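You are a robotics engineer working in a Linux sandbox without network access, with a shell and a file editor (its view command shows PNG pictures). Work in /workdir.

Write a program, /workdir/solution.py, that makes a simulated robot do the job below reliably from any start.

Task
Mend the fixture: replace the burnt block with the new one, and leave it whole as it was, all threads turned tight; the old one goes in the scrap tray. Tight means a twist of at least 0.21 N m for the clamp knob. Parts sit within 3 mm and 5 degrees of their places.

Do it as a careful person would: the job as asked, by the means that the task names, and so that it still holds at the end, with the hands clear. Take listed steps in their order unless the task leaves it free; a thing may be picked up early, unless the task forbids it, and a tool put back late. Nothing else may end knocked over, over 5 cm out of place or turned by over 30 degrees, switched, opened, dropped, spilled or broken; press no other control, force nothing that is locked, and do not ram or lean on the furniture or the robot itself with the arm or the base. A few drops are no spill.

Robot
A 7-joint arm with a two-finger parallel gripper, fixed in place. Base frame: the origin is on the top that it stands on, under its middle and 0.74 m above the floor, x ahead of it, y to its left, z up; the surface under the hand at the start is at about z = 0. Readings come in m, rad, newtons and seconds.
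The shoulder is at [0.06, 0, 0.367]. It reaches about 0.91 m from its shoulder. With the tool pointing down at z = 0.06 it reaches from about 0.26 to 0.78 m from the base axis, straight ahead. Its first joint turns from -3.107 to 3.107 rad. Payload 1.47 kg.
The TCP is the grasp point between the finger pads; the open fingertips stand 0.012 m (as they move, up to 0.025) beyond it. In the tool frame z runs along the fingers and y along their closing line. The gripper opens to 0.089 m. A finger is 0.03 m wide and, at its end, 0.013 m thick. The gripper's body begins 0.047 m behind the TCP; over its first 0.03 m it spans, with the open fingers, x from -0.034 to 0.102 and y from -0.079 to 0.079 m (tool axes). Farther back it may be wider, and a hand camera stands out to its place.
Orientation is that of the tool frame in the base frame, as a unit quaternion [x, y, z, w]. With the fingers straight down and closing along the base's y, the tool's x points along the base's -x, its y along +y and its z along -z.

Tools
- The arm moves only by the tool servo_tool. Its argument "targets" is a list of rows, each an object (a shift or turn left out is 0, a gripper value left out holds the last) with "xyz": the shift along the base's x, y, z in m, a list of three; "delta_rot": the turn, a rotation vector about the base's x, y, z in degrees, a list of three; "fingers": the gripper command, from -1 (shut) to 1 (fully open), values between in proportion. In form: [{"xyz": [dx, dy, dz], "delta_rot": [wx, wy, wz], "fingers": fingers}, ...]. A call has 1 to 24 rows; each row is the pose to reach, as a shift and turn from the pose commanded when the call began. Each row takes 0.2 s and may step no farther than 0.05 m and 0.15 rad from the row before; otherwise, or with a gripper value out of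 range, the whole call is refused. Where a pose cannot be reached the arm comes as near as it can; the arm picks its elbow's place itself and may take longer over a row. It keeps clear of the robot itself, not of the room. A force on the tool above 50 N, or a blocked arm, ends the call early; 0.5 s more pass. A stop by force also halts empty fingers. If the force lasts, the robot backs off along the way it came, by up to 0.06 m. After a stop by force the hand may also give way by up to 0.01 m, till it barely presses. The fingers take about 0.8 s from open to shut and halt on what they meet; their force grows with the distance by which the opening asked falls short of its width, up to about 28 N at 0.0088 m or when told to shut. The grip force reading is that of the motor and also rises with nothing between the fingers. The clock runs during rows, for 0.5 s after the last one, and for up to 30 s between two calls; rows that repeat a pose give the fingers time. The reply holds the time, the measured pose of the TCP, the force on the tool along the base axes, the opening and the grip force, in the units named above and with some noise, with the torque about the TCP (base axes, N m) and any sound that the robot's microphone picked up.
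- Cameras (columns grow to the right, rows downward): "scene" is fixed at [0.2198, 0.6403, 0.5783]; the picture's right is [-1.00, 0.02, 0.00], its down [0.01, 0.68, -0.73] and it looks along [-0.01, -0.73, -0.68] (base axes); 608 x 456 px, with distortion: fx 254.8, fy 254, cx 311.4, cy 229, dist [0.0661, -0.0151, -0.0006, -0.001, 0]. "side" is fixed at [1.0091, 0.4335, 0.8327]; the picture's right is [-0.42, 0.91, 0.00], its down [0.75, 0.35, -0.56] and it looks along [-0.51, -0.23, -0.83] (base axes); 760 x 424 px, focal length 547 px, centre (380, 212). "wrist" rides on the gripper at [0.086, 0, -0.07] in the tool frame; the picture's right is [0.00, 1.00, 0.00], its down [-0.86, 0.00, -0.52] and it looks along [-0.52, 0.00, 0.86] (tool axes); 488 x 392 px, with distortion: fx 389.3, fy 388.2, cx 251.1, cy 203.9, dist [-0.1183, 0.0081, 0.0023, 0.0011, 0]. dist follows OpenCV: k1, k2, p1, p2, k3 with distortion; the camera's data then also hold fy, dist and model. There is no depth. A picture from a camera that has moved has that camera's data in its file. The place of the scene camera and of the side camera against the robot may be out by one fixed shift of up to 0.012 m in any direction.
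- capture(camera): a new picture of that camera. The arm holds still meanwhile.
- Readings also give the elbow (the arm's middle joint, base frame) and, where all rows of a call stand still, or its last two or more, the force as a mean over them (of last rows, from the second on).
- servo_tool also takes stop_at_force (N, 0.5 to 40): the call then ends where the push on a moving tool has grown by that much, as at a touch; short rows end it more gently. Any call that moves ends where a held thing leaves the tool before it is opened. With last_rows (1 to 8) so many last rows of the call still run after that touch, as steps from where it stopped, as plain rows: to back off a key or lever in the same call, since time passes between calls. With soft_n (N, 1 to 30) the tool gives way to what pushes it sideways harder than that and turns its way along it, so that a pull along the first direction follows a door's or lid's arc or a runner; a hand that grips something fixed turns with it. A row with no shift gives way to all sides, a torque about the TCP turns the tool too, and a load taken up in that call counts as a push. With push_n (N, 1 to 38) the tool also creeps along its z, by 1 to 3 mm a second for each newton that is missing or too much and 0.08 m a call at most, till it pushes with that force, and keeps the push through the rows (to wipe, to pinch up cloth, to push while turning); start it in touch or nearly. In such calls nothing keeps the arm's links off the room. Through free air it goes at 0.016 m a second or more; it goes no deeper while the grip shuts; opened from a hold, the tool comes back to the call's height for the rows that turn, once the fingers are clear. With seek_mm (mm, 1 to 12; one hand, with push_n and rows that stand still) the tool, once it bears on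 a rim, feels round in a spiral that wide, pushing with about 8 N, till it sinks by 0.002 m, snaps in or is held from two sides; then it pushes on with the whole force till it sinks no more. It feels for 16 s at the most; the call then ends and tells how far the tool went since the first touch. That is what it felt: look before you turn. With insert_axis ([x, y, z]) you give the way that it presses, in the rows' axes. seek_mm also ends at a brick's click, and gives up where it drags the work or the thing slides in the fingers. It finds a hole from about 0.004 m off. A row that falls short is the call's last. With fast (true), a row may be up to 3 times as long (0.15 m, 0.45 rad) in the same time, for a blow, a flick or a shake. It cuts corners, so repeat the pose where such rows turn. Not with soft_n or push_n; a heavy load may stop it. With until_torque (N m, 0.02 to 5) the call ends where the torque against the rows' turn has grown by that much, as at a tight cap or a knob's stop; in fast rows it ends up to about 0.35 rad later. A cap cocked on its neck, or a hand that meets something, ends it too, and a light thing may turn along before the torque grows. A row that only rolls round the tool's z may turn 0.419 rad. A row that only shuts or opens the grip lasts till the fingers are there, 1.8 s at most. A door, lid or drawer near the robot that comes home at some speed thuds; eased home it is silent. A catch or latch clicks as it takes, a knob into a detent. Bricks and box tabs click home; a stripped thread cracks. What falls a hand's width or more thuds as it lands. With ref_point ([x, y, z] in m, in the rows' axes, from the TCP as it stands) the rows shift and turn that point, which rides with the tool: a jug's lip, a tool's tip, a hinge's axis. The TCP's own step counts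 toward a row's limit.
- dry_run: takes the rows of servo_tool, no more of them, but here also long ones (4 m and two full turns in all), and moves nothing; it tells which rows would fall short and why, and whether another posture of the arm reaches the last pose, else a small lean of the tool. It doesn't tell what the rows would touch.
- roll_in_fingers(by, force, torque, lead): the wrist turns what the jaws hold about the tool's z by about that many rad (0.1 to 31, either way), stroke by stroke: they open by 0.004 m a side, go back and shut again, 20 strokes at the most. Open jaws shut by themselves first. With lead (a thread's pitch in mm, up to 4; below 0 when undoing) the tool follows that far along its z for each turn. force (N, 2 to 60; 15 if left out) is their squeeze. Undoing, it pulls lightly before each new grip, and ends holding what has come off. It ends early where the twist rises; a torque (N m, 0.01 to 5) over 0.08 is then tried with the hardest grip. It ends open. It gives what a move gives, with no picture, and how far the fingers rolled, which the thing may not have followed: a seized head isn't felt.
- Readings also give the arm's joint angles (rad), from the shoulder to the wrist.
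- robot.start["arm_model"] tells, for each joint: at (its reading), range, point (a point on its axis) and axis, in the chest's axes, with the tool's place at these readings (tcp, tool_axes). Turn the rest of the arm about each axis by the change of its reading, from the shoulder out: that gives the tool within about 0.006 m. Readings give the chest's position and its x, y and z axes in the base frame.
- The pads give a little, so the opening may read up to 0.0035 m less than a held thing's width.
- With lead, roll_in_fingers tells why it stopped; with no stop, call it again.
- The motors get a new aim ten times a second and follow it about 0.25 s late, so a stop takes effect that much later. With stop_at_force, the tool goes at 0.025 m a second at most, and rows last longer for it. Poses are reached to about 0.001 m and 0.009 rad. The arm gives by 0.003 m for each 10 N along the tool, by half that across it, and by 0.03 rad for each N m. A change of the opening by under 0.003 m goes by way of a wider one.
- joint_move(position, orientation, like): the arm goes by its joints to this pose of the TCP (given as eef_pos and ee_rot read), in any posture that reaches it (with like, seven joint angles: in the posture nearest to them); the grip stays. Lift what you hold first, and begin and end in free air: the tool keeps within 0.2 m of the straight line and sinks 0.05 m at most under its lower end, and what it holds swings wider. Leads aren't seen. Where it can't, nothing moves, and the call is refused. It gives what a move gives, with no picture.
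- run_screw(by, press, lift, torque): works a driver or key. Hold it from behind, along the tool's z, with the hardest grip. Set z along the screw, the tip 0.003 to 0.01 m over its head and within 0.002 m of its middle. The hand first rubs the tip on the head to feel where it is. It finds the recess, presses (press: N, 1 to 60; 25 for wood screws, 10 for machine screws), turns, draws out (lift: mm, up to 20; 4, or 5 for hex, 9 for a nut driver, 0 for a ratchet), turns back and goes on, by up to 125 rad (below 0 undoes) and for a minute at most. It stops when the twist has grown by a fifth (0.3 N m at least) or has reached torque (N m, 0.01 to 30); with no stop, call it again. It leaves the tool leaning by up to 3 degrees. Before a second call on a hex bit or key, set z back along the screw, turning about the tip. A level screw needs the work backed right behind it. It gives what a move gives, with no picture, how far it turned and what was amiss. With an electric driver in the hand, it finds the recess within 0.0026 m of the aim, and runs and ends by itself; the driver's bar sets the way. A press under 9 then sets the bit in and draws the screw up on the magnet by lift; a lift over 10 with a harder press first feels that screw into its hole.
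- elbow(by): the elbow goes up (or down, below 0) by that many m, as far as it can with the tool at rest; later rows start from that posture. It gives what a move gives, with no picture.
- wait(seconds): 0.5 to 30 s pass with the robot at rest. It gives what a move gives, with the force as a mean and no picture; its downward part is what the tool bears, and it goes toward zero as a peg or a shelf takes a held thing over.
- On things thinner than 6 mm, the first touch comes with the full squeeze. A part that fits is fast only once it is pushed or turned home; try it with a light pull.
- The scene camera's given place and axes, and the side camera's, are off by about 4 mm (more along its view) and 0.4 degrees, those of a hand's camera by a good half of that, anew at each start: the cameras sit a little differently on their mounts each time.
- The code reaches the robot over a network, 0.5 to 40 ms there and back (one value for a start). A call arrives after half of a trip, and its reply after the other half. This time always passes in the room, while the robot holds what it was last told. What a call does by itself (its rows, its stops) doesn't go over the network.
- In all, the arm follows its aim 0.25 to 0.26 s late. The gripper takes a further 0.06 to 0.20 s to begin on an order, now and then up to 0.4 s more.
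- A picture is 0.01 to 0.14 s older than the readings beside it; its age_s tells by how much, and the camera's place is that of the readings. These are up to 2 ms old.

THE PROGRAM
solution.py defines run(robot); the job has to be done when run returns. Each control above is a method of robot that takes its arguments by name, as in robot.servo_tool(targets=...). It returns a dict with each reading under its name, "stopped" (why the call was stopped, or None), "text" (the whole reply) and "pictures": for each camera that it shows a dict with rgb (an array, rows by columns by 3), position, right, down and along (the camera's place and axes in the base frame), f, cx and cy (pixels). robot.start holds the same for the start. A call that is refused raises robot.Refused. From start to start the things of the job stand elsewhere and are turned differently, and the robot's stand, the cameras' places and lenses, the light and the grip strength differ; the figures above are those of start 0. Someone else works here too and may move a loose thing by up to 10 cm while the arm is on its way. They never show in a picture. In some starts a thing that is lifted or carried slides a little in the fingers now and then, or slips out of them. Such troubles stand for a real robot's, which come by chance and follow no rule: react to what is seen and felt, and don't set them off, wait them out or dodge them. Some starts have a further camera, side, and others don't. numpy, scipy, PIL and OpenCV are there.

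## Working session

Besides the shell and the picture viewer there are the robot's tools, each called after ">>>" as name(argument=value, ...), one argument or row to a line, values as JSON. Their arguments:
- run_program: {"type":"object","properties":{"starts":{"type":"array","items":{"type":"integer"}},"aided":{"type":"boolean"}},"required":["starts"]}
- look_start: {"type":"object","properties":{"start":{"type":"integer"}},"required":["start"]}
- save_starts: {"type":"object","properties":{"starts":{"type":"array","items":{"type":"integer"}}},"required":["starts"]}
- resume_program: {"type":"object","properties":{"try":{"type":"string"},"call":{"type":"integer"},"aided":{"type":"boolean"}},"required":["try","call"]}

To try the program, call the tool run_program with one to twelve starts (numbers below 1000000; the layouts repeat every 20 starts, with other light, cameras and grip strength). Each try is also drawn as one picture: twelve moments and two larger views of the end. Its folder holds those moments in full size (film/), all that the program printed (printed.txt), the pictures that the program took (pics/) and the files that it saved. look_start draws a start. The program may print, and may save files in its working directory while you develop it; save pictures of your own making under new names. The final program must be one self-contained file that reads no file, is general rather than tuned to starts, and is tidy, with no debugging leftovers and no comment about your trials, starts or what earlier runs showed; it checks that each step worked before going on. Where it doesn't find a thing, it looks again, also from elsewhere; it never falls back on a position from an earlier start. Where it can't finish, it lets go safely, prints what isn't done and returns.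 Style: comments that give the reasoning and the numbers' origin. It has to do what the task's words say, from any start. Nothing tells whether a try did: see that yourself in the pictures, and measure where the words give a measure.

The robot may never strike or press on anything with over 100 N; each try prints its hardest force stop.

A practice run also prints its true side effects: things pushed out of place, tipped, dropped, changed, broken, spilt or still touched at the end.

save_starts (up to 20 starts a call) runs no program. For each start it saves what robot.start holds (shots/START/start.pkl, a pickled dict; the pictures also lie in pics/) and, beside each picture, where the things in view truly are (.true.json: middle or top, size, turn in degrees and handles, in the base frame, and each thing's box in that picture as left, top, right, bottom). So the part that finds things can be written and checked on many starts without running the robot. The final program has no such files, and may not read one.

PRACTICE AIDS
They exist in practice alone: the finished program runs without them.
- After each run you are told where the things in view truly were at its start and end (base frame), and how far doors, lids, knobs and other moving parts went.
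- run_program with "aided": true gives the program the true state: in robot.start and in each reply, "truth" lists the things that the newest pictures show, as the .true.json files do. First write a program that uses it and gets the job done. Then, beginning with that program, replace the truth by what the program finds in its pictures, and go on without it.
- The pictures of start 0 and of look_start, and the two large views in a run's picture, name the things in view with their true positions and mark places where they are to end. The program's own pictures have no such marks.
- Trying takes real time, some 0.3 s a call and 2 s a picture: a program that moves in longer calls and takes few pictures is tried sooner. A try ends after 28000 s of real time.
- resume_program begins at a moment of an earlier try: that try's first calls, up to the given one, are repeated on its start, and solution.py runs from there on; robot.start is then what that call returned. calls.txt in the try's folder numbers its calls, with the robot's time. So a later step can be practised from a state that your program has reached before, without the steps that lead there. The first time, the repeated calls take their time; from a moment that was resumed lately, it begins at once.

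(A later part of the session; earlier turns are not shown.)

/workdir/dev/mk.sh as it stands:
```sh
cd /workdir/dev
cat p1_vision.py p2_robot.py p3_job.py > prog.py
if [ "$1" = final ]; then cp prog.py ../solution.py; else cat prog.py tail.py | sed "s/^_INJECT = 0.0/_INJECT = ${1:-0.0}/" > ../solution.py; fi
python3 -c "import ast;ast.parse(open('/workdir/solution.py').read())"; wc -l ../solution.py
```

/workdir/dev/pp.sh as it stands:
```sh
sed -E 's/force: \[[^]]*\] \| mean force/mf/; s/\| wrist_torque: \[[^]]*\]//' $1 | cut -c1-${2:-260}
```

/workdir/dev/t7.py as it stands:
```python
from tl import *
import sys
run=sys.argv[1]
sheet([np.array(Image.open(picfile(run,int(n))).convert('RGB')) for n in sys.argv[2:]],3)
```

>>> run_program(
  starts=[1000,1001,1002,1003,1004,1005],
)

```text
start 1000: the program ran to its end; ended at 672 s after 266 calls; force stops 0; side effects: none; picture: runs/017_start1000/film.png
truly, at the start (base frame, m): block middle [0.572, 0.15, 0.026], turned -180.0 degrees; block middle [0.756, 0.249, 0.01], turned -113.0 degrees; guide plate middle [0.52, 0.15, 0.036], turned -180.0 degrees; clamp knob middle [0.52, 0.15, 0.057], turned -180.0 degrees; burnt block middle [0.468, 0.15, 0.026], turned -180.0 degrees; scrap top [0.251, 0.218, 0.004], turned -174.0 degrees; scrap tray middle [0.251, 0.218, 0.014], turned -174.0 degrees
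truly, at the end (base frame, m): block middle [0.572, 0.15, 0.026], turned 180.0 degrees; block middle [0.468, 0.15, 0.026], turned 180.0 degrees; guide plate middle [0.521, 0.15, 0.036], turned 179.0 degrees; clamp knob middle [0.52, 0.15, 0.057], turned 107.0 degrees; burnt block middle [0.249, 0.218, 0.014], turned -174.0 degrees; scrap top [0.251, 0.218, 0.004], turned -174.0 degrees; fixture leaflet middle [0.517, -0.14, 0.133], turned 171.0 degrees; exchange stand middle [0.738, 0.086, 0.005], turned -160.0 degrees
#265 The fixture is mended; the knob took 0.38 N m.
cpu 48 calls 266

start 1001: the program ran to its end; ended at 680 s after 253 calls; force stops 0; side effects: none; picture: runs/017_start1001/film.png
truly, at the start (base frame, m): block middle [0.25, 0.428, 0.026], turned 90.0 degrees; block middle [0.278, 0.273, 0.013], turned 7.0 degrees; guide plate middle [0.25, 0.48, 0.036], turned 90.0 degrees; clamp knob middle [0.25, 0.48, 0.057], turned 90.0 degrees; burnt block middle [0.25, 0.532, 0.026], turned 90.0 degrees; scrap top [0.24, 0.752, 0.004], turned 103.0 degrees; fixture leaflet middle [-0.019, 0.557, 0.133], turned 99.0 degrees
truly, at the end (base frame, m): block middle [0.25, 0.428, 0.026], turned 90.0 degrees; block middle [0.25, 0.532, 0.026], turned 90.0 degrees; guide plate middle [0.25, 0.481, 0.036], turned 89.0 degrees; clamp knob middle [0.25, 0.48, 0.057], turned -10.0 degrees; burnt block middle [0.244, 0.746, 0.014], turned 103.0 degrees; scrap top [0.24, 0.752, 0.004], turned 103.0 degrees; fixture leaflet middle [-0.019, 0.557, 0.133], turned 99.0 degrees; exchange stand middle [0.339, 0.253, 0.005], turned 90.0 degrees
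#252 The fixture is mended; the knob took 0.36 N m.
cpu 59 calls 253

start 1002: the program ran to its end; ended at 668 s after 256 calls; force stops 0; side effects: none; picture: runs/017_start1002/film.png
truly, at the start (base frame, m): block middle [0.572, 0.25, 0.026], turned -180.0 degrees; block middle [0.537, 0.164, 0.01], turned 9.0 degrees; guide plate middle [0.52, 0.25, 0.036], turned -180.0 degrees; clamp knob middle [0.52, 0.25, 0.057], turned -180.0 degrees; burnt block middle [0.468, 0.25, 0.026], turned -180.0 degrees; scrap top [0.297, 0.347, 0.004], turned -159.0 degrees; scrap tray middle [0.297, 0.347, 0.014], turned -159.0 degrees
truly, at the end (base frame, m): block middle [0.572, 0.25, 0.026], turned 180.0 degrees; block middle [0.468, 0.25, 0.026], turned 0.0 degrees; guide plate middle [0.519, 0.25, 0.036], turned 179.0 degrees; clamp knob middle [0.52, 0.25, 0.057], turned 95.0 degrees; burnt block middle [0.298, 0.345, 0.014], turned 111.0 degrees; scrap top [0.297, 0.347, 0.004], turned -159.0 degrees; fixture leaflet middle [0.598, -0.009, 0.133], turned 172.0 degrees; exchange stand middle [0.732, 0.196, 0.005], turned 147.0 degrees; scrap tray middle [0.297, 0.347, 0.014], turned -159.0 degrees
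#255 The fixture is mended; the knob took 0.41 N m.
cpu 49 calls 256

start 1003: the program ran to its end; ended at 675 s after 266 calls; force stops 0; side effects: none; picture: runs/017_start1003/film.png
truly, at the start (base frame, m): block middle [0.2, 0.378, 0.026], turned 90.0 degrees; block middle [0.316, 0.388, 0.01], turned -76.0 degrees; guide plate middle [0.2, 0.43, 0.036], turned 90.0 degrees; clamp knob middle [0.2, 0.43, 0.057], turned 90.0 degrees; burnt block middle [0.2, 0.482, 0.026], turned 90.0 degrees; scrap top [0.21, 0.735, 0.004], turned 89.0 degrees; exchange stand middle [0.146, 0.219, 0.005], turned 81.0 degrees
truly, at the end (base frame, m): block middle [0.2, 0.378, 0.026], turned 90.0 degrees; block middle [0.2, 0.482, 0.026], turned -90.0 degrees; guide plate middle [0.2, 0.429, 0.036], turned 89.0 degrees; clamp knob middle [0.2, 0.43, 0.057], turned -1.0 degrees; burnt block middle [0.209, 0.736, 0.014], turned 88.0 degrees; scrap top [0.21, 0.735, 0.004], turned 89.0 degrees; exchange stand middle [0.146, 0.219, 0.005], turned 81.0 degrees; fixture leaflet middle [-0.144, 0.486, 0.133], turned 93.0 degrees
#265 The fixture is mended; the knob took 0.38 N m.
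cpu 42 calls 266

start 1004: the program ran to its end; ended at 679 s after 262 calls; force stops 0; side effects: none; picture: runs/017_start1004/film.png
truly, at the start (base frame, m): block middle [0.25, 0.428, 0.026], turned 90.0 degrees; block middle [0.277, 0.143, 0.01], turned -31.0 degrees; guide plate middle [0.25, 0.48, 0.036], turned 90.0 degrees; clamp knob middle [0.25, 0.48, 0.057], turned 90.0 degrees; burnt block middle [0.25, 0.532, 0.026], turned 90.0 degrees; scrap top [0.245, 0.716, 0.004], turned 82.0 degrees; fixture leaflet middle [-0.05, 0.426, 0.133], turned 108.0 degrees
truly, at the end (base frame, m): block middle [0.25, 0.428, 0.026], turned 90.0 degrees; block middle [0.25, 0.532, 0.026], turned 90.0 degrees; guide plate middle [0.249, 0.48, 0.036], turned 90.0 degrees; clamp knob middle [0.25, 0.48, 0.057], turned -21.0 degrees; burnt block middle [0.247, 0.718, 0.014], turned 80.0 degrees; scrap top [0.245, 0.716, 0.004], turned 82.0 degrees; fixture leaflet middle [-0.05, 0.426, 0.133], turned 108.0 degrees; exchange stand middle [0.176, 0.301, 0.005], turned 110.0 degrees; scrap tray middle [0.245, 0.716, 0.014], turned 82.0 degrees
#261 The fixture is mended; the knob took 0.36 N m.
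cpu 45 calls 262

start 1005: the program ran to its end; ended at 684 s after 245 calls; force stops 0; side effects: none; picture: runs/017_start1005/film.png
truly, at the start (base frame, m): block middle [0.2, -0.522, 0.026], turned 90.0 degrees; block middle [0.215, -0.662, 0.01], turned -8.0 degrees; guide plate middle [0.2, -0.47, 0.036], turned 90.0 degrees; clamp knob middle [0.2, -0.47, 0.057], turned 90.0 degrees; burnt block middle [0.2, -0.418, 0.026], turned 90.0 degrees; scrap top [0.1, -0.209, 0.004], turned 55.0 degrees; fixture leaflet middle [-0.04, -0.586, 0.133], turned 87.0 degrees; scrap tray middle [0.1, -0.209, 0.014], turned 55.0 degrees
truly, at the end (base frame, m): block middle [0.2, -0.522, 0.026], turned 90.0 degrees; block middle [0.2, -0.418, 0.026], turned 90.0 degrees; guide plate middle [0.201, -0.47, 0.036], turned 90.0 degrees; clamp knob middle [0.2, -0.47, 0.057], turned 6.0 degrees; burnt block middle [0.089, -0.231, 0.014], turned 55.0 degrees; scrap top [0.1, -0.209, 0.004], turned 55.0 degrees; fixture leaflet middle [-0.04, -0.586, 0.133], turned 87.0 degrees
#74 LOST guide plate at foot [330.8, -471.3, 14.6] yaw 89.8 tilt 0.2
#74 the guide plate has slipped out of the fingers; trying again
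#244 The fixture is mended; the knob took 0.37 N m.
cpu 56 calls 245
```

View /workdir/runs/017_start1001/film.png

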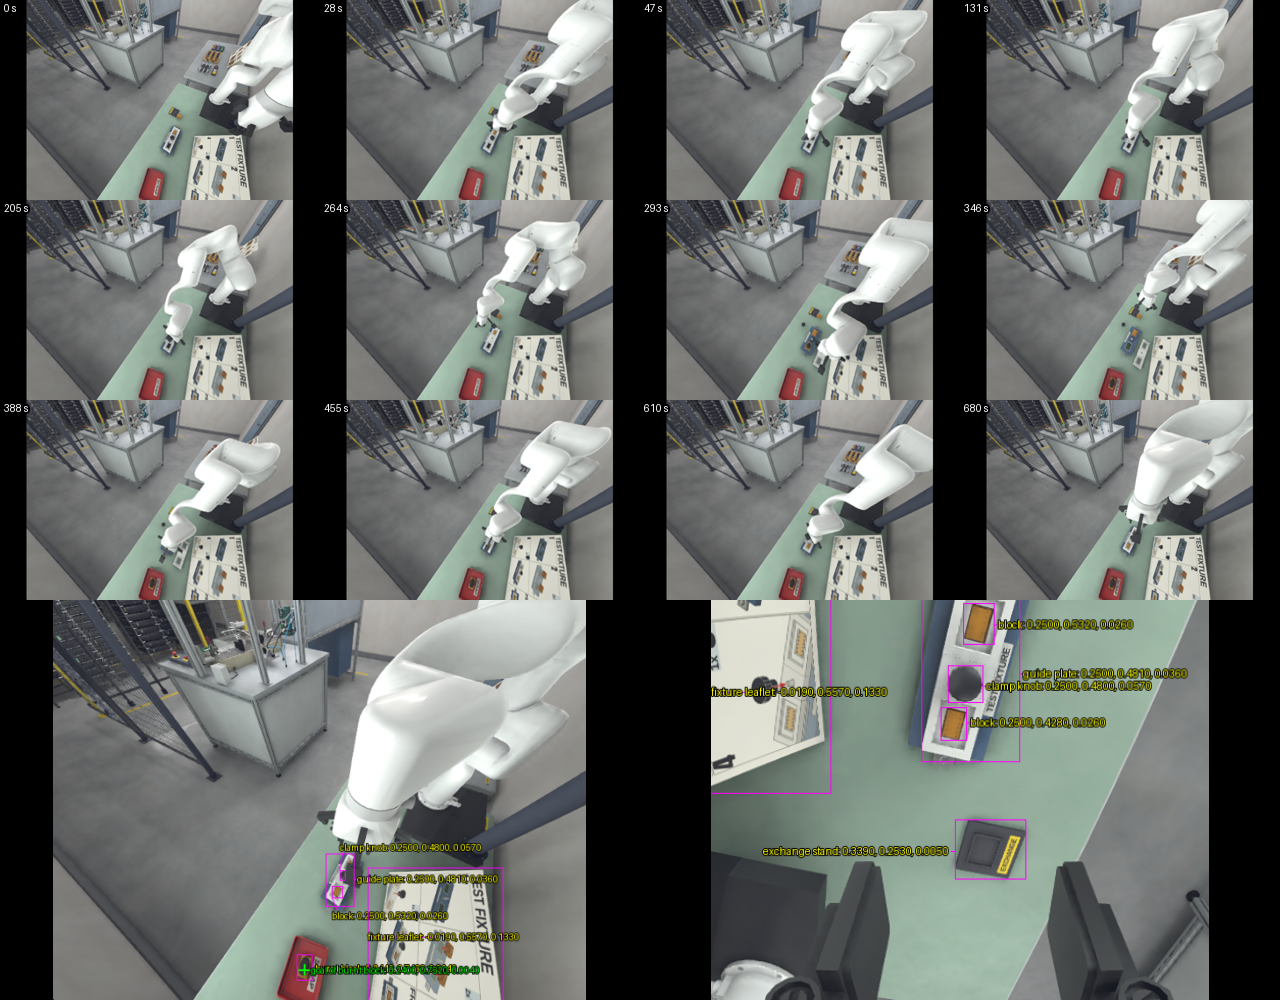

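```bash
cd /workdir; grep -n "new block" runs/017_start1001/log.txt | cut -c1-220; ls runs/017_start1001 runs/017_start1001/pics | head -70
```

```text
16:done: find the fixture, the new block and the tray
106: #114 recognise1 new block 0.62 [279.0, 274.9, 20.0] yaw 4.7 tilt 180.0
109: #116 recognise1 new block 1.00 [280.4, 272.8, 1.7] yaw 7.0 tilt 9.6
110: #116 recognise2 new block 0.81 [278.9, 273.5, 3.2] yaw 4.4 tilt 0.0
114: #120 close_on new block [279.4, 273.6, 2.7] yaw 7.3 tilt 7.1 lean [-6. -3.  0.] twist 0.78 w 0.030
119: #133 grip new block True [-0.3 -0.1 32.5] pitch -0.2
122: #137 let_go new block [249.9, 531.1, 15.7] yaw 89.8 tilt 0.1
127: #142 recognise1 new block 0.86 [249.7, 531.3, 15.6] yaw 89.9 tilt 5.7
130: #144 recognise1 new block 0.99 [249.7, 531.8, 16.0] yaw 90.0 tilt 0.0
131:done: fit the new block
runs/017_start1001:
calls.txt
film
film.png
log.txt
pics
printed.txt
solution.py

runs/017_start1001/pics:
000_scene.json
000_scene.png
000_side.json
000_side.png
000_wrist.json
000_wrist.png
005_wrist.json
005_wrist.png
007_wrist.json
007_wrist.png
010_wrist.json
010_wrist.png
012_wrist.json
012_wrist.png
015_wrist.json
015_wrist.png
017_wrist.json
017_wrist.png
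021_wrist.json
021_wrist.png
023_wrist.json
023_wrist.png
026_wrist.json
026_wrist.png
042_wrist.json
042_wrist.png
053_wrist.json
053_wrist.png
071_wrist.json
071_wrist.png
079_wrist.json
079_wrist.png
081_wrist.json
081_wrist.png
084_wrist.json
084_wrist.png
090_wrist.json
090_wrist.png
097_wrist.json
097_wrist.png
099_wrist.json
099_wrist.png
101_wrist.json
101_wrist.png
104_wrist.json
104_wrist.png
109_wrist.json
109_wrist.png
119_wrist.json
119_wrist.png
126_wrist.json
126_wrist.png
128_wrist.json
128_wrist.png
132_wrist.json
132_wrist.png
134_wrist.json
134_wrist.png
139_wrist.json
139_wrist.png
```

```bash
cd /workdir/dev; python3 t7.py 017_start1001 114 116 119 133 142 144; cat tl.py
```

```text
from prog import *
import pickle,time,v as _v
from PIL import Image
def tool_of(r):
    T=np.eye(4); T[:3,:3]=Rotation.from_quat(r['ee_rot']).as_matrix(); T[:3,3]=r['eef_pos']; return T
s0=pickle.load(open('../shots/0/start.pkl','rb'))
mount=inv(tool_of(s0))@camera_pose(s0['pictures']['wrist'])
def W(run,n,w=.089,c=np.eye(4)): return View(_v.load(f'../runs/{run:03d}_start0/pics/{n:03d}_wrist.png'),mount,c,w)
def P(n,w,c): return View(pickle.load(open(f'../runs/005_start0/{n}.pkl','rb'))['pictures']['wrist'],mount,c,w)
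def draw(view,items,scale=1.0,crop=None):
    im=cv2.resize(view.rgb,None,fx=scale,fy=scale,interpolation=cv2.INTER_CUBIC)
    for shape,T in items:
        p,*_=shape.edges(view,T)
        for u in view.pixels(apply(T,p)): cv2.circle(im,tuple(int(a) for a in np.round((u+.5)*scale-.5)),int(scale>1.2),(255,0,0),-1)
    if crop:
        c=((view.pixels(apply(T,shape.middle))+.5)*scale).astype(int); im=np.array(Image.fromarray(im).crop((c[0]-crop,c[1]-crop,c[0]+crop,c[1]+crop)))
    return im
def sheet(ims,cols,out='/tmp/a.png'):
    h=max(i.shape[0] for i in ims);w=max(i.shape[1] for i in ims); A=np.zeros((h*((len(ims)+cols-1)//cols),w*cols,3),np.uint8)
    for k,i in enumerate(ims): A[k//cols*h:k//cols*h+i.shape[0],k%cols*w:k%cols*w+i.shape[1]]=i
    Image.fromarray(A).save(out)
def fmt(T): return f'{np.round(T[:3,3]*1000,1)} yaw {heading(T)/DEG:.1f} tilt {tilt(T)/DEG:.1f}'
def calib(V,F):
    def model(x):
        for v in V: v.pose=v.given@pose(x[6:9],x[9:])
        return nudged(F,x)
    T=fit_edges(FIXTURE,V,model,LYING_FLAT+(3*MM,)*3+(.5*DEG,)*3,reaches=(10,7,5,3,2,2))
    return T,inv(V[0].given)@V[0].pose
import re,json,glob,os
def corr_of(run):
    m=re.search(r'corr \[(.*?)\] \[(.*?)\]',open(f'../runs/{run}/log.txt' if os.path.exists(f'../runs/{run}/log.txt') else f'../runs/{run}/printed.txt').read()); f=lambda s:np.array([float(a) for a in s.split()])
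    return pose(f(m[1])*MM,f(m[2])*DEG)
def R(run,n,w=.06): return View(_v.load(f'../runs/{run}/pics/{n:03d}_wrist.png'),mount,corr_of(run),w)
def drawm(view,shape,T,scale=3,crop=220):
    im=cv2.resize(view.rgb,None,fx=scale,fy=scale,interpolation=cv2.INTER_CUBIC)
    p,*_=shape.edges(view,T); q,uv,_,_=edge_matches(shape,view,T,3)
    good=q[norm(view.pixels(apply(T,q))-uv,axis=1)<1.2] if len(q) else q
    for pts,c in((p,(255,0,0)),(good,(0,255,255))):
        for u in view.pixels(apply(T,pts)): cv2.circle(im,tuple(int(a) for a in np.round((u+.5)*scale-.5)),1,c,-1)
    c=((view.pixels(apply(T,shape.middle))+.5)*scale).astype(int); return np.array(Image.fromarray(im).crop((c[0]-crop,c[1]-crop,c[0]+crop,c[1]+crop)))
def picfile(run,n):
    caps=[int(l.split()[0]) for l in open(f'../runs/{run}/calls.txt') if 'capture' in l]
    fs=[f for f in sorted(glob.glob(f'../runs/{run}/pics/*.png'),key=lambda f:int(os.path.basename(f).split('_')[0])) if not os.path.basename(f).startswith('000')]
    return fs[caps.index(n)]
def R(run,n,w=.06): return View(_v.load(picfile(run,n)),mount,corr_of(run),w)Traceback (most recent call last):
  File "/workdir/dev/t7.py", line 4, in <module>
    sheet([np.array(Image.open(picfile(run,int(n))).convert('RGB')) for n in sys.argv[2:]],3)
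                               ~~~~~~~^^^^^^^^^^^^
  File "/workdir/dev/tl.py", line 44, in picfile
    return fs[caps.index(n)]
              ~~~~~~~~~~^^^
ValueError: 119 is not in list
```

View /tmp/a.png

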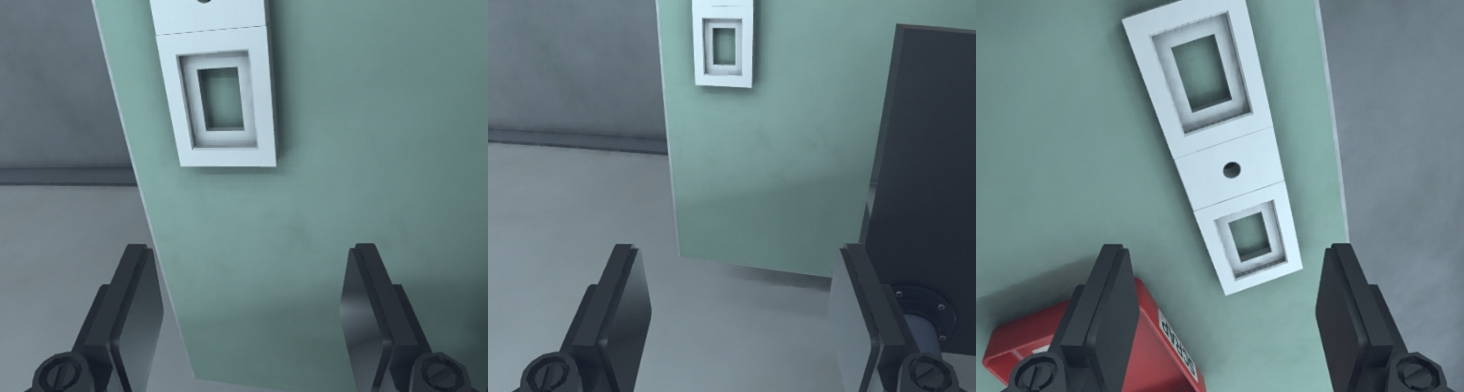

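```bash
cd /workdir/dev; python3 t7.py 017_start1001 114 116 120 133 142 144
```

```text
(no output)
```

View /tmp/a.png

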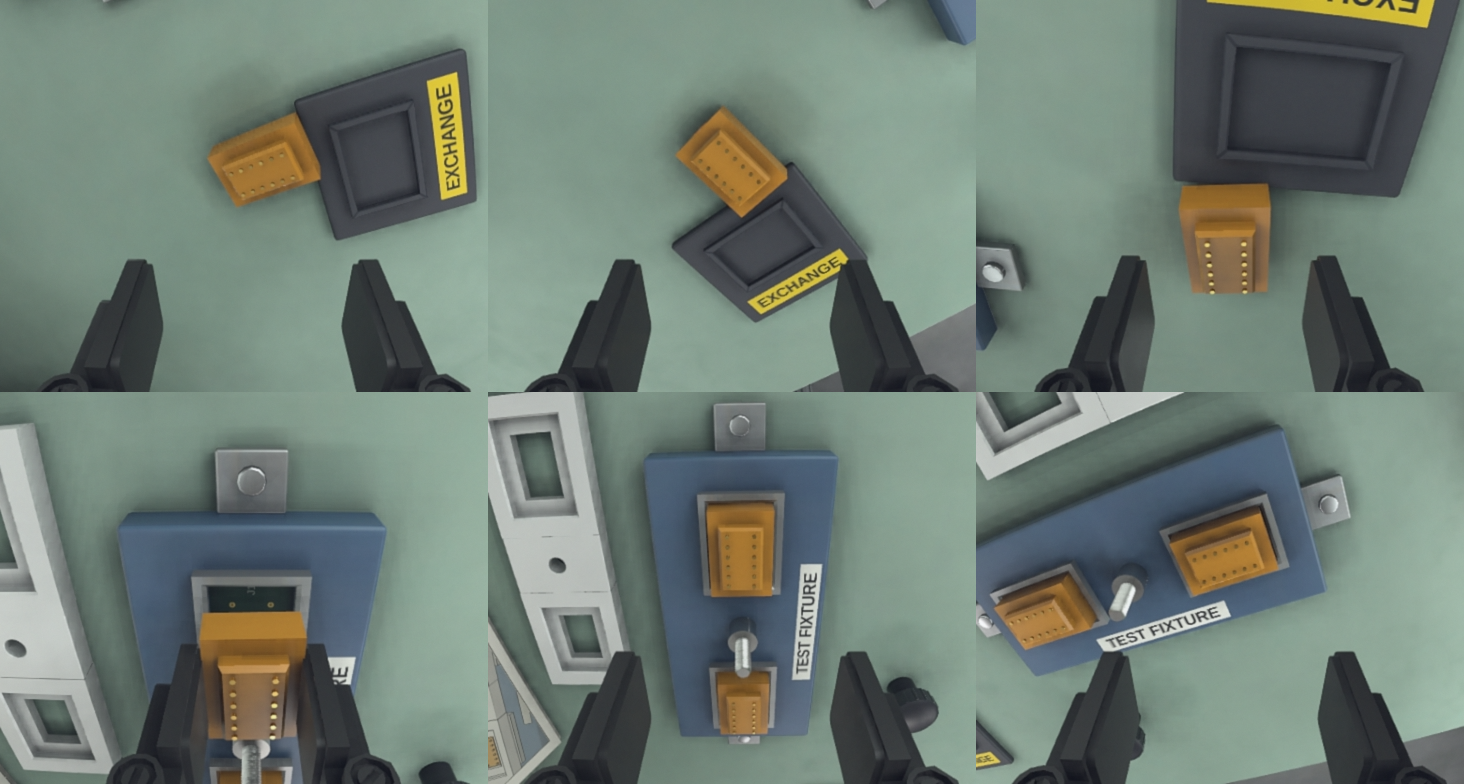

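```bash
cd /workdir/dev; bash mk.sh 0.3
```

```text
1674 ../solution.py
```

>>> run_program(
  starts=[40,41,43,44,45,46],
  aided=true,
)

```text
start 40: the program ran to its end; ended at 489 s after 198 calls; force stops 0; side effects: none; picture: runs/018_start40/film.png
truly, at the start (base frame, m): block middle [0.572, 0.15, 0.026], turned -180.0 degrees; block middle [0.756, 0.249, 0.01], turned -113.0 degrees; guide plate middle [0.52, 0.15, 0.036], turned -180.0 degrees; clamp knob middle [0.52, 0.15, 0.057], turned -180.0 degrees; burnt block middle [0.468, 0.15, 0.026], turned -180.0 degrees; scrap top [0.251, 0.218, 0.004], turned -174.0 degrees; scrap tray middle [0.251, 0.218, 0.014], turned -174.0 degrees
truly, at the end (base frame, m): block middle [0.572, 0.15, 0.026], turned -180.0 degrees; block middle [0.756, 0.249, 0.01], turned -113.0 degrees; guide plate middle [0.507, 0.228, 0.006], turned -180.0 degrees; clamp knob middle [0.554, 0.038, 0.015], turned 176.0 degrees; burnt block middle [0.468, 0.15, 0.026], turned -180.0 degrees; scrap top [0.251, 0.218, 0.004], turned -174.0 degrees; scrap tray middle [0.251, 0.218, 0.014], turned -174.0 degrees
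#59 INJECTED
#59 LOST knob at foot [553.7, 94.2, 90.0] yaw -12.0 tilt 0.3
#59 the knob has slipped out of the fingers; trying again
#77 INJECTED
#77 LOST guide plate at foot [494.9, 278.8, 88.0] yaw 0.1 tilt 0.1
#77 the guide plate has slipped out of the fingers; trying again
#85 the fingers had no room at the guide plate; trying again
#93 the fingers had no room at the guide plate; trying again
#101 the fingers had no room at the guide plate; trying again
#109 the fingers had no room at the guide plate; trying again
#117 the fingers had no room at the guide plate; trying again
#125 the fingers had no room at the guide plate; trying again
#133 the fingers had no room at the guide plate; trying again
#141 the fingers had no room at the guide plate; trying again
#149 the fingers had no room at the guide plate; trying again
#157 the fingers had no room at the guide plate; trying again
#165 the fingers had no room at the guide plate; trying again
#173 the fingers had no room at the guide plate; trying again
#181 the fingers had no room at the guide plate; trying again
#189 the fingers had no room at the guide plate; trying again
#197 the fingers had no room at the guide plate; trying again
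#197 Stopped, as it kept going wrong. Not done: take the plate off, scrap the burnt block, fit the new block, check the other block, put the plate on, put the knob on and tighten it.
cpu 61 calls 198

start 41: the program ran to its end; ended at 832 s after 341 calls; force stops 0; side effects: none; picture: runs/018_start41/film.png
truly, at the start (base frame, m): block middle [0.25, 0.428, 0.026], turned 90.0 degrees; block middle [0.278, 0.273, 0.013], turned 7.0 degrees; guide plate middle [0.25, 0.48, 0.036], turned 90.0 degrees; clamp knob middle [0.25, 0.48, 0.057], turned 90.0 degrees; burnt block middle [0.25, 0.532, 0.026], turned 90.0 degrees; scrap top [0.24, 0.752, 0.004], turned 103.0 degrees; fixture leaflet middle [-0.019, 0.557, 0.133], turned 99.0 degrees
truly, at the end (base frame, m): block middle [0.25, 0.428, 0.026], turned 90.0 degrees; block middle [0.25, 0.532, 0.026], turned 90.0 degrees; guide plate middle [0.25, 0.48, 0.036], turned 89.0 degrees; clamp knob middle [0.25, 0.48, 0.057], turned -34.0 degrees; burnt block middle [0.241, 0.752, 0.014], turned 105.0 degrees; scrap top [0.24, 0.752, 0.004], turned 103.0 degrees; fixture leaflet middle [-0.019, 0.557, 0.133], turned 99.0 degrees; exchange stand middle [0.339, 0.253, 0.005], turned 90.0 degrees
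#150 INJECTED
#150 LOST guide plate at foot [187.4, 538.8, 85.9] yaw 89.8 tilt 0.3
#150 the guide plate has slipped out of the fingers; trying again
#164 INJECTED
#164 LOST guide plate at foot [150.5, 566.0, 35.0] yaw 90.3 tilt 0.5
#164 the guide plate has slipped out of the fingers; trying again
#177 INJECTED
#177 LOST guide plate at foot [150.4, 565.2, 35.1] yaw 89.8 tilt 0.1
#177 the guide plate has slipped out of the fingers; trying again
#208 INJECTED
#208 LOST knob at foot [324.6, 447.5, 85.8] yaw -5.7 tilt 0.2
#208 the knob has slipped out of the fingers; trying again
#340 The fixture is mended; the knob took 0.36 N m.
cpu 99 calls 341

start 43: the program ran to its end; ended at 18 s after 10 calls; force stops 0; side effects: none; picture: runs/018_start43/film.png
truly, at the start (base frame, m): block middle [0.2, 0.378, 0.026], turned 90.0 degrees; block middle [0.316, 0.388, 0.01], turned -76.0 degrees; guide plate middle [0.2, 0.43, 0.036], turned 90.0 degrees; clamp knob middle [0.2, 0.43, 0.057], turned 90.0 degrees; burnt block middle [0.2, 0.482, 0.026], turned 90.0 degrees; scrap top [0.21, 0.735, 0.004], turned 89.0 degrees; fixture leaflet middle [-0.144, 0.486, 0.133], turned 93.0 degrees
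truly, at the end (base frame, m): block middle [0.2, 0.378, 0.026], turned 90.0 degrees; block middle [0.316, 0.388, 0.01], turned -76.0 degrees; guide plate middle [0.2, 0.43, 0.036], turned 90.0 degrees; clamp knob middle [0.2, 0.43, 0.057], turned 90.0 degrees; burnt block middle [0.2, 0.482, 0.026], turned 90.0 degrees; scrap top [0.21, 0.735, 0.004], turned 89.0 degrees; fixture leaflet middle [-0.144, 0.486, 0.133], turned 93.0 degrees
#3 the hand did not get to [0.202 0.422 0.37 ]: stopped in row 3: the arm was blocked (arm near the robot's body); the commanded pose is now the measured one; trying again
#6 the hand did not get to [0.202 0.422 0.37 ]: stopped in row 1: the arm was blocked (arm near the robot's body); the commanded pose is now the measured one; trying again
#9 the hand did not get to [0.202 0.422 0.37 ]: stopped in row 1: the arm was blocked (arm near the robot's body); the commanded pose is now the measured one; trying again
#9 Stopped, as it kept going wrong. Not done: find the fixture, the new block and the tray, take the knob off, take the plate off, scrap the burnt block, fit the new block, check the other block, put the plate on, put the knob on and tighten it.
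cpu 10 calls 10

start 44: the program ran to its end; ended at 850 s after 348 calls; force stops 0; side effects: none; picture: runs/018_start44/film.png
truly, at the start (base frame, m): block middle [0.25, 0.428, 0.026], turned 90.0 degrees; block middle [0.277, 0.143, 0.01], turned -31.0 degrees; guide plate middle [0.25, 0.48, 0.036], turned 90.0 degrees; clamp knob middle [0.25, 0.48, 0.057], turned 90.0 degrees; burnt block middle [0.25, 0.532, 0.026], turned 90.0 degrees; scrap top [0.245, 0.716, 0.004], turned 82.0 degrees; exchange stand middle [0.176, 0.301, 0.005], turned 110.0 degrees
truly, at the end (base frame, m): block middle [0.25, 0.428, 0.026], turned 90.0 degrees; block middle [0.25, 0.532, 0.026], turned 90.0 degrees; guide plate middle [0.25, 0.481, 0.036], turned 89.0 degrees; clamp knob middle [0.25, 0.48, 0.057], turned 36.0 degrees; burnt block middle [0.225, 0.736, 0.019], turned -4.0 degrees; scrap top [0.245, 0.716, 0.004], turned 82.0 degrees; fixture leaflet middle [-0.05, 0.426, 0.133], turned 108.0 degrees; exchange stand middle [0.176, 0.301, 0.005], turned 110.0 degrees; scrap tray middle [0.245, 0.716, 0.014], turned 82.0 degrees
#64 INJECTED
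#64 LOST knob at foot [212.1, 485.4, 90.2] yaw 58.5 tilt 0.1
#64 the knob has slipped out of the fingers; trying again
#96 INJECTED
#96 LOST guide plate at foot [251.7, 479.6, 86.3] yaw 89.9 tilt 0.1
#96 the guide plate has slipped out of the fingers; trying again
#110 INJECTED
#110 LOST guide plate at foot [250.8, 480.3, 82.6] yaw 89.6 tilt 0.4
#110 the guide plate has slipped out of the fingers; trying again
#173 INJECTED
#173 LOST burnt block at foot [244.6, 717.1, 72.1] yaw 81.3 tilt 11.7
#173 the burnt block has slipped out of the fingers; trying again
#233 the guide plate is no longer as it was; trying again
#347 The fixture is mended; the knob took 0.37 N m.
cpu 88 calls 348

start 45: the program ran to its end; ended at 817 s after 320 calls; force stops 0; side effects: none; picture: runs/018_start45/film.png
truly, at the start (base frame, m): block middle [0.2, -0.522, 0.026], turned 90.0 degrees; block middle [0.215, -0.662, 0.01], turned -8.0 degrees; guide plate middle [0.2, -0.47, 0.036], turned 90.0 degrees; clamp knob middle [0.2, -0.47, 0.057], turned 90.0 degrees; burnt block middle [0.2, -0.418, 0.026], turned 90.0 degrees; scrap top [0.1, -0.209, 0.004], turned 55.0 degrees; scrap tray middle [0.1, -0.209, 0.014], turned 55.0 degrees; fixture leaflet middle [-0.04, -0.586, 0.133], turned 87.0 degrees
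truly, at the end (base frame, m): block middle [0.2, -0.522, 0.026], turned 90.0 degrees; block middle [0.2, -0.418, 0.026], turned -90.0 degrees; guide plate middle [0.201, -0.469, 0.036], turned 90.0 degrees; clamp knob middle [0.2, -0.47, 0.057], turned 114.0 degrees; burnt block middle [0.087, -0.228, 0.014], turned 55.0 degrees; scrap top [0.1, -0.209, 0.004], turned 55.0 degrees; fixture leaflet middle [-0.04, -0.586, 0.133], turned 87.0 degrees
#62 INJECTED
#62 LOST knob at foot [199.5, -470.6, 91.4] yaw -52.9 tilt 0.1
#62 the knob has slipped out of the fingers; trying again
#96 INJECTED
#96 LOST guide plate at foot [330.3, -470.7, 35.6] yaw 89.8 tilt 0.4
#96 the guide plate has slipped out of the fingers; trying again
#153 INJECTED
#153 LOST new block at foot [214.0, -660.8, 34.7] yaw 172.0 tilt 0.1
#153 the new block has slipped out of the fingers; trying again
#202 INJECTED
#202 LOST guide plate at foot [266.4, -475.4, 86.3] yaw 90.3 tilt 0.1
#202 the guide plate has slipped out of the fingers; trying again
#319 The fixture is mended; the knob took 0.38 N m.
cpu 73 calls 320

start 46: the program ran to its end; ended at 839 s after 355 calls; force stops 0; side effects: none; picture: runs/018_start46/film.png
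truly, at the start (base frame, m): block middle [0.522, 0.2, 0.026], turned -180.0 degrees; block middle [0.74, -0.007, 0.01], turned -166.0 degrees; guide plate middle [0.47, 0.2, 0.036], turned -180.0 degrees; clamp knob middle [0.47, 0.2, 0.057], turned -180.0 degrees; burnt block middle [0.418, 0.2, 0.026], turned -180.0 degrees; scrap top [0.279, 0.227, 0.004], turned -177.0 degrees; scrap tray middle [0.279, 0.227, 0.014], turned -177.0 degrees; fixture leaflet middle [0.442, -0.022, 0.133], turned 176.0 degrees
truly, at the end (base frame, m): block middle [0.522, 0.2, 0.026], turned 180.0 degrees; block middle [0.418, 0.2, 0.026], turned 180.0 degrees; guide plate middle [0.47, 0.2, 0.036], turned 180.0 degrees; clamp knob middle [0.47, 0.2, 0.057], turned 114.0 degrees; burnt block middle [0.28, 0.225, 0.014], turned 93.0 degrees; scrap top [0.279, 0.227, 0.004], turned -177.0 degrees; fixture leaflet middle [0.442, -0.022, 0.133], turned 176.0 degrees; scrap tray middle [0.279, 0.227, 0.014], turned -177.0 degrees
#80 INJECTED
#80 LOST guide plate at foot [504.6, 224.2, 86.9] yaw 0.2 tilt 0.2
#80 the guide plate has slipped out of the fingers; trying again
#120 INJECTED
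#120 LOST burnt block at foot [417.0, 200.1, 55.1] yaw 0.1 tilt 0.2
#120 the burnt block has slipped out of the fingers; trying again
#135 INJECTED
#135 LOST burnt block at foot [417.4, 200.0, 55.4] yaw 0.2 tilt 0.0
#135 the burnt block has slipped out of the fingers; trying again
#150 INJECTED
#150 LOST burnt block at foot [420.1, 200.8, 54.1] yaw 0.7 tilt 0.3
#150 the burnt block has slipped out of the fingers; trying again
#354 The fixture is mended; the knob took 0.36 N m.
cpu 89 calls 355
```

```bash
cd /workdir; cat runs/018_start43/log.txt | cut -c1-400; cat runs/018_start43/calls.txt | cut -c1-300; bash dev/pp.sh runs/018_start40/log.txt 330 | sed -n '/#77/,/#95/p'
```

```text
   #1 t=1.1 servo_tool {} [-0.1512, 0.4545, 0.268] j7 -1.12 force: [-0.3, 0.8, 0.0] | mean force: [-0.29, 0.22, -0.1] | wrist_torque: [-0.04, 0.01, -0.02] | width: 0.0888 | grasp_force: 0.2
   #2 t=2.2 servo_tool {} [-0.1514, 0.4546, 0.3164] j7 -1.12 force: [0.1, 0.3, 0.6] | wrist_torque: [0.0, -0.01, -0.01] | width: 0.0888 | grasp_force: 0.4 | stopped in row 4: the arm was blocked (arm near the robot's body); the commanded pose is now the measured one
   #2 at [-0.1514, 0.4546, 0.3164] [1.88, 0.112, 0.133, 1.941, -0.017, 1.084, -1.122] lack 0.002
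   #3 t=6.2 servo_tool {} [-0.1517, 0.4546, 0.3332] j7 -1.12 force: [-0.2, -0.1, 0.8] | wrist_torque: [-0.03, -0.02, 0.02] | width: 0.0888 | grasp_force: 0.8 | stopped in row 3: the arm was blocked (arm near the robot's body); the commanded pose is now the measured one
the hand did not get to [0.202 0.422 0.37 ]: stopped in row 3: the arm was blocked (arm near the robot's body); the commanded pose is now the measured one; trying again
   #4 t=6.9 servo_tool {} [-0.1512, 0.4537, 0.3308] j7 -1.12 force: [-0.2, -0.6, 0.0] | mean force: [0.09, -0.26, -0.4] | wrist_torque: [-0.01, 0.0, 0.01] | width: 0.0888 | grasp_force: 0.0
   #5 t=7.8 servo_tool {} [-0.1512, 0.4536, 0.3306] j7 -1.12 force: [-0.2, -0.2, -0.6] | wrist_torque: [0.04, 0.01, 0.0] | width: 0.0888 | grasp_force: 0.0 | stopped in row 1: the arm was blocked (arm near the robot's body); the commanded pose is now the measured one
   #5 at [-0.1512, 0.4536, 0.3306] [1.866, 0.101, 0.147, 1.909, -0.016, 1.131, -1.122] lack 0.002
   #6 t=11.5 servo_tool {} [-0.1512, 0.4537, 0.3307] j7 -1.12 force: [0.4, 0.7, 1.1] | wrist_torque: [0.02, -0.01, 0.0] | width: 0.0888 | grasp_force: 0.2 | stopped in row 1: the arm was blocked (arm near the robot's body); the commanded pose is now the measured one
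the hand did not get to [0.202 0.422 0.37 ]: stopped in row 1: the arm was blocked (arm near the robot's body); the commanded pose is now the measured one; trying again
   #7 t=12.2 servo_tool {} [-0.1512, 0.4536, 0.3305] j7 -1.12 force: [0.3, -0.2, -0.8] | mean force: [0.22, 0.31, -0.05] | wrist_torque: [0.01, -0.02, 0.02] | width: 0.0888 | grasp_force: 0.0
   #8 t=12.9 servo_tool {} [-0.1512, 0.4536, 0.3303] j7 -1.12 force: [-0.6, 0.0, -0.7] | wrist_torque: [0.04, -0.01, -0.01] | width: 0.0888 | grasp_force: 0.0 | stopped in row 1: the arm was blocked (arm near the robot's body); the commanded pose is now the measured one
   #8 at [-0.1512, 0.4536, 0.3303] [1.862, 0.101, 0.15, 1.911, -0.017, 1.131, -1.122] lack 0.002
   #9 t=16.7 servo_tool {} [-0.1512, 0.4537, 0.3306] j7 -1.12 force: [-0.1, 0.6, 0.2] | wrist_torque: [0.0, 0.0, 0.01] | width: 0.0888 | grasp_force: 0.0 | stopped in row 1: the arm was blocked (arm near the robot's body); the commanded pose is now the measured one
the hand did not get to [0.202 0.422 0.37 ]: stopped in row 1: the arm was blocked (arm near the robot's body); the commanded pose is now the measured one; trying again
Stopped, as it kept going wrong. Not done: find the fixture, the new block and the tray, take the knob off, take the plate off, scrap the burnt block, fit the new block, check the other block, put the plate on, put the knob on and tighten it.
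   #10 t=17.5 servo_tool {} [-0.1512, 0.4541, 0.3349] j7 -1.12 force: [-0.5, 0.7, 0.5] | wrist_torque: [0.0, 0.0, 0.03] | width: 0.0888 | grasp_force: 0.2 | stopped in row 2: the arm was blocked (arm near the robot's body); the commanded pose is now the measured one
1 1.1 s servo_tool
2 2.2 s servo_tool
3 6.2 s servo_tool
4 6.9 s servo_tool
5 7.8 s servo_tool
6 11.5 s servo_tool
7 12.2 s servo_tool
8 12.9 s servo_tool
9 16.7 s servo_tool
10 17.5 s servo_tool
   #77 t=299.3 servo_tool {} [0.4949, 0.2788, 0.1123] j7 0.59 mf: [-0.35, 0.11, 0.03]  | width: 0.0 | grasp_force: 17.8
the guide plate has slipped out of the fingers; trying again
   #78 t=300.6 servo_tool {} [0.495, 0.2789, 0.1123] j7 0.59 mf: [0.12, 0.32, -0.1]  | width: 0.0598 | grasp_force: 0.1
   #79 at [0.5088, 0.2207, 0.1377] [0.435, 0.394, 0.023, 2.122, -0.014, 0.623, 0.602] lack -0.002
      like 0.51 edges 0.51 colour 0.70
 #80 recognise1 guide plate 1.00 [507.2, 228.5, 0.0] yaw 0.5 tilt 0.0 ERR [0.2, 0.5, 0.0] dyaw 0.5 truetilt 0
   #81 t=305.5 servo_tool {} [0.5089, 0.2209, 0.1376] j7 0.60 mf: [-0.07, -0.02, 0.22]  | width: 0.0 | grasp_force: 20.6
   #82 at [0.5064, 0.229, 0.0608] [0.438, 0.588, 0.033, 2.101, -0.04, 0.452, 0.552] lack 0.001
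   #83 t=308.8 servo_tool {'stop_at_force': 3} [0.5084, 0.2284, 0.0362] j7 0.55 force: [-0.2, 0.7, 0.3]  | width: 0.0 | grasp_force: 20.7 | stopped in row 7: the force on the tool changed by as much as was asked; the commanded pose now lies on the row's line, as far along as the tool got
   #84 t=310.5 servo_tool {'push_n': 5} [0.509, 0.2524, 0.0363] j7 0.59 force: [0.2, -3.6, 6.2]  | width: 0.0 | grasp_force: 20.7
the fingers had no room at the guide plate; trying again
   #86 t=313.0 servo_tool {} [0.508, 0.2535, 0.0638] j7 0.59 mf: [-0.12, 0.03, -0.06]  | width: 0.06 | grasp_force: 0.1
   #87 at [0.5101, 0.2529, 0.1396] [0.478, 0.433, 0.035, 2.054, -0.023, 0.654, 0.607] lack -0.0
      like 0.21 edges 0.26 colour 0.48
 #88 recognise1 guide plate 1.00 [507.4, 228.8, -0.0] yaw 0.6 tilt 0.0 ERR [0.4, 0.8, -0.0] dyaw 0.6 truetilt 0
   #89 t=318.1 servo_tool {} [0.5101, 0.2529, 0.1393] j7 0.61 mf: [0.04, 0.05, 0.04]  | width: 0.0 | grasp_force: 21.3
   #90 at [0.5058, 0.2286, 0.0594] [0.445, 0.59, 0.026, 2.107, -0.035, 0.443, 0.553] lack 0.001
   #91 t=321.3 servo_tool {'stop_at_force': 3} [0.5083, 0.229, 0.0362] j7 0.55 force: [-0.6, 0.4, 0.5]  | width: 0.0 | grasp_force: 21.9 | stopped in row 7: the force on the tool changed by as much as was asked; the commanded pose now lies on the row's line, as far along as the tool got
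   #92 t=322.9 servo_tool {'push_n': 5} [0.5087, 0.2538, 0.0364] j7 0.59 force: [-1.2, -3.1, 7.0]  | width: 0.0 | grasp_force: 21.5
the fingers had no room at the guide plate; trying again
   #94 t=325.1 servo_tool {} [0.5088, 0.2533, 0.0634] j7 0.58 mf: [0.18, 0.12, 0.33]  | width: 0.0597 | grasp_force: 0.0
   #95 at [0.5118, 0.2551, 0.1365] [0.485, 0.445, 0.03, 2.044, -0.023, 0.653, 0.599] lack 0.002
```

View /workdir/runs/018_start43/film.png

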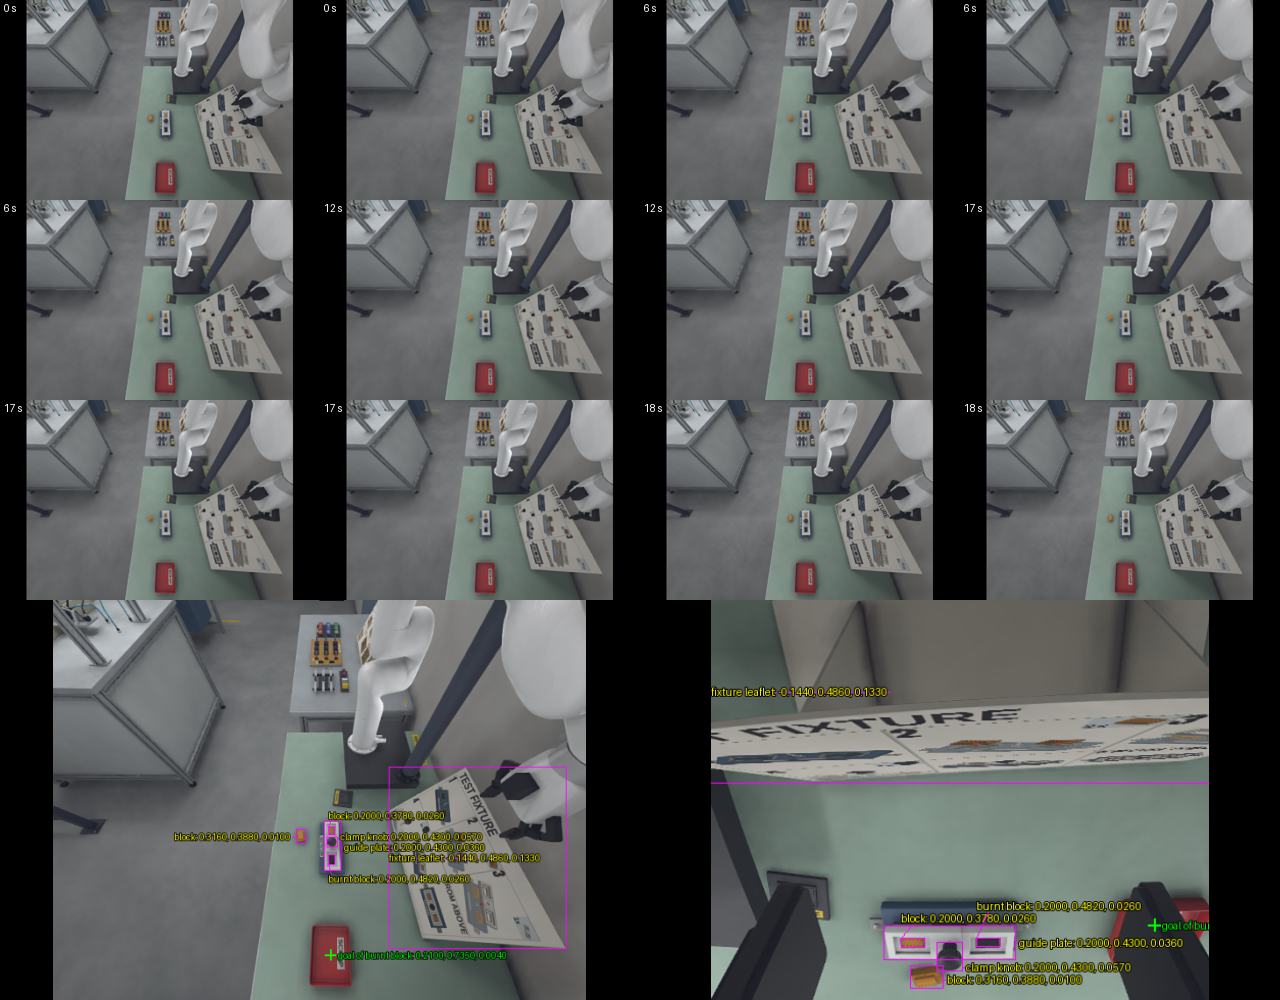

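>>> save_starts(
  starts=[43,63,83,103,123,143],
)

```text
shots/43: start.pkl, pics/000_scene.true.json, pics/000_wrist.true.json, pics/000_side.true.json
shots/63: start.pkl, pics/000_scene.true.json, pics/000_wrist.true.json, pics/000_side.true.json
shots/83: start.pkl, pics/000_scene.true.json, pics/000_wrist.true.json, pics/000_side.true.json
shots/103: start.pkl, pics/000_scene.true.json, pics/000_wrist.true.json, pics/000_side.true.json
shots/123: start.pkl, pics/000_scene.true.json, pics/000_wrist.true.json, pics/000_side.true.json
shots/143: start.pkl, pics/000_scene.true.json, pics/000_wrist.true.json, pics/000_side.true.json
```

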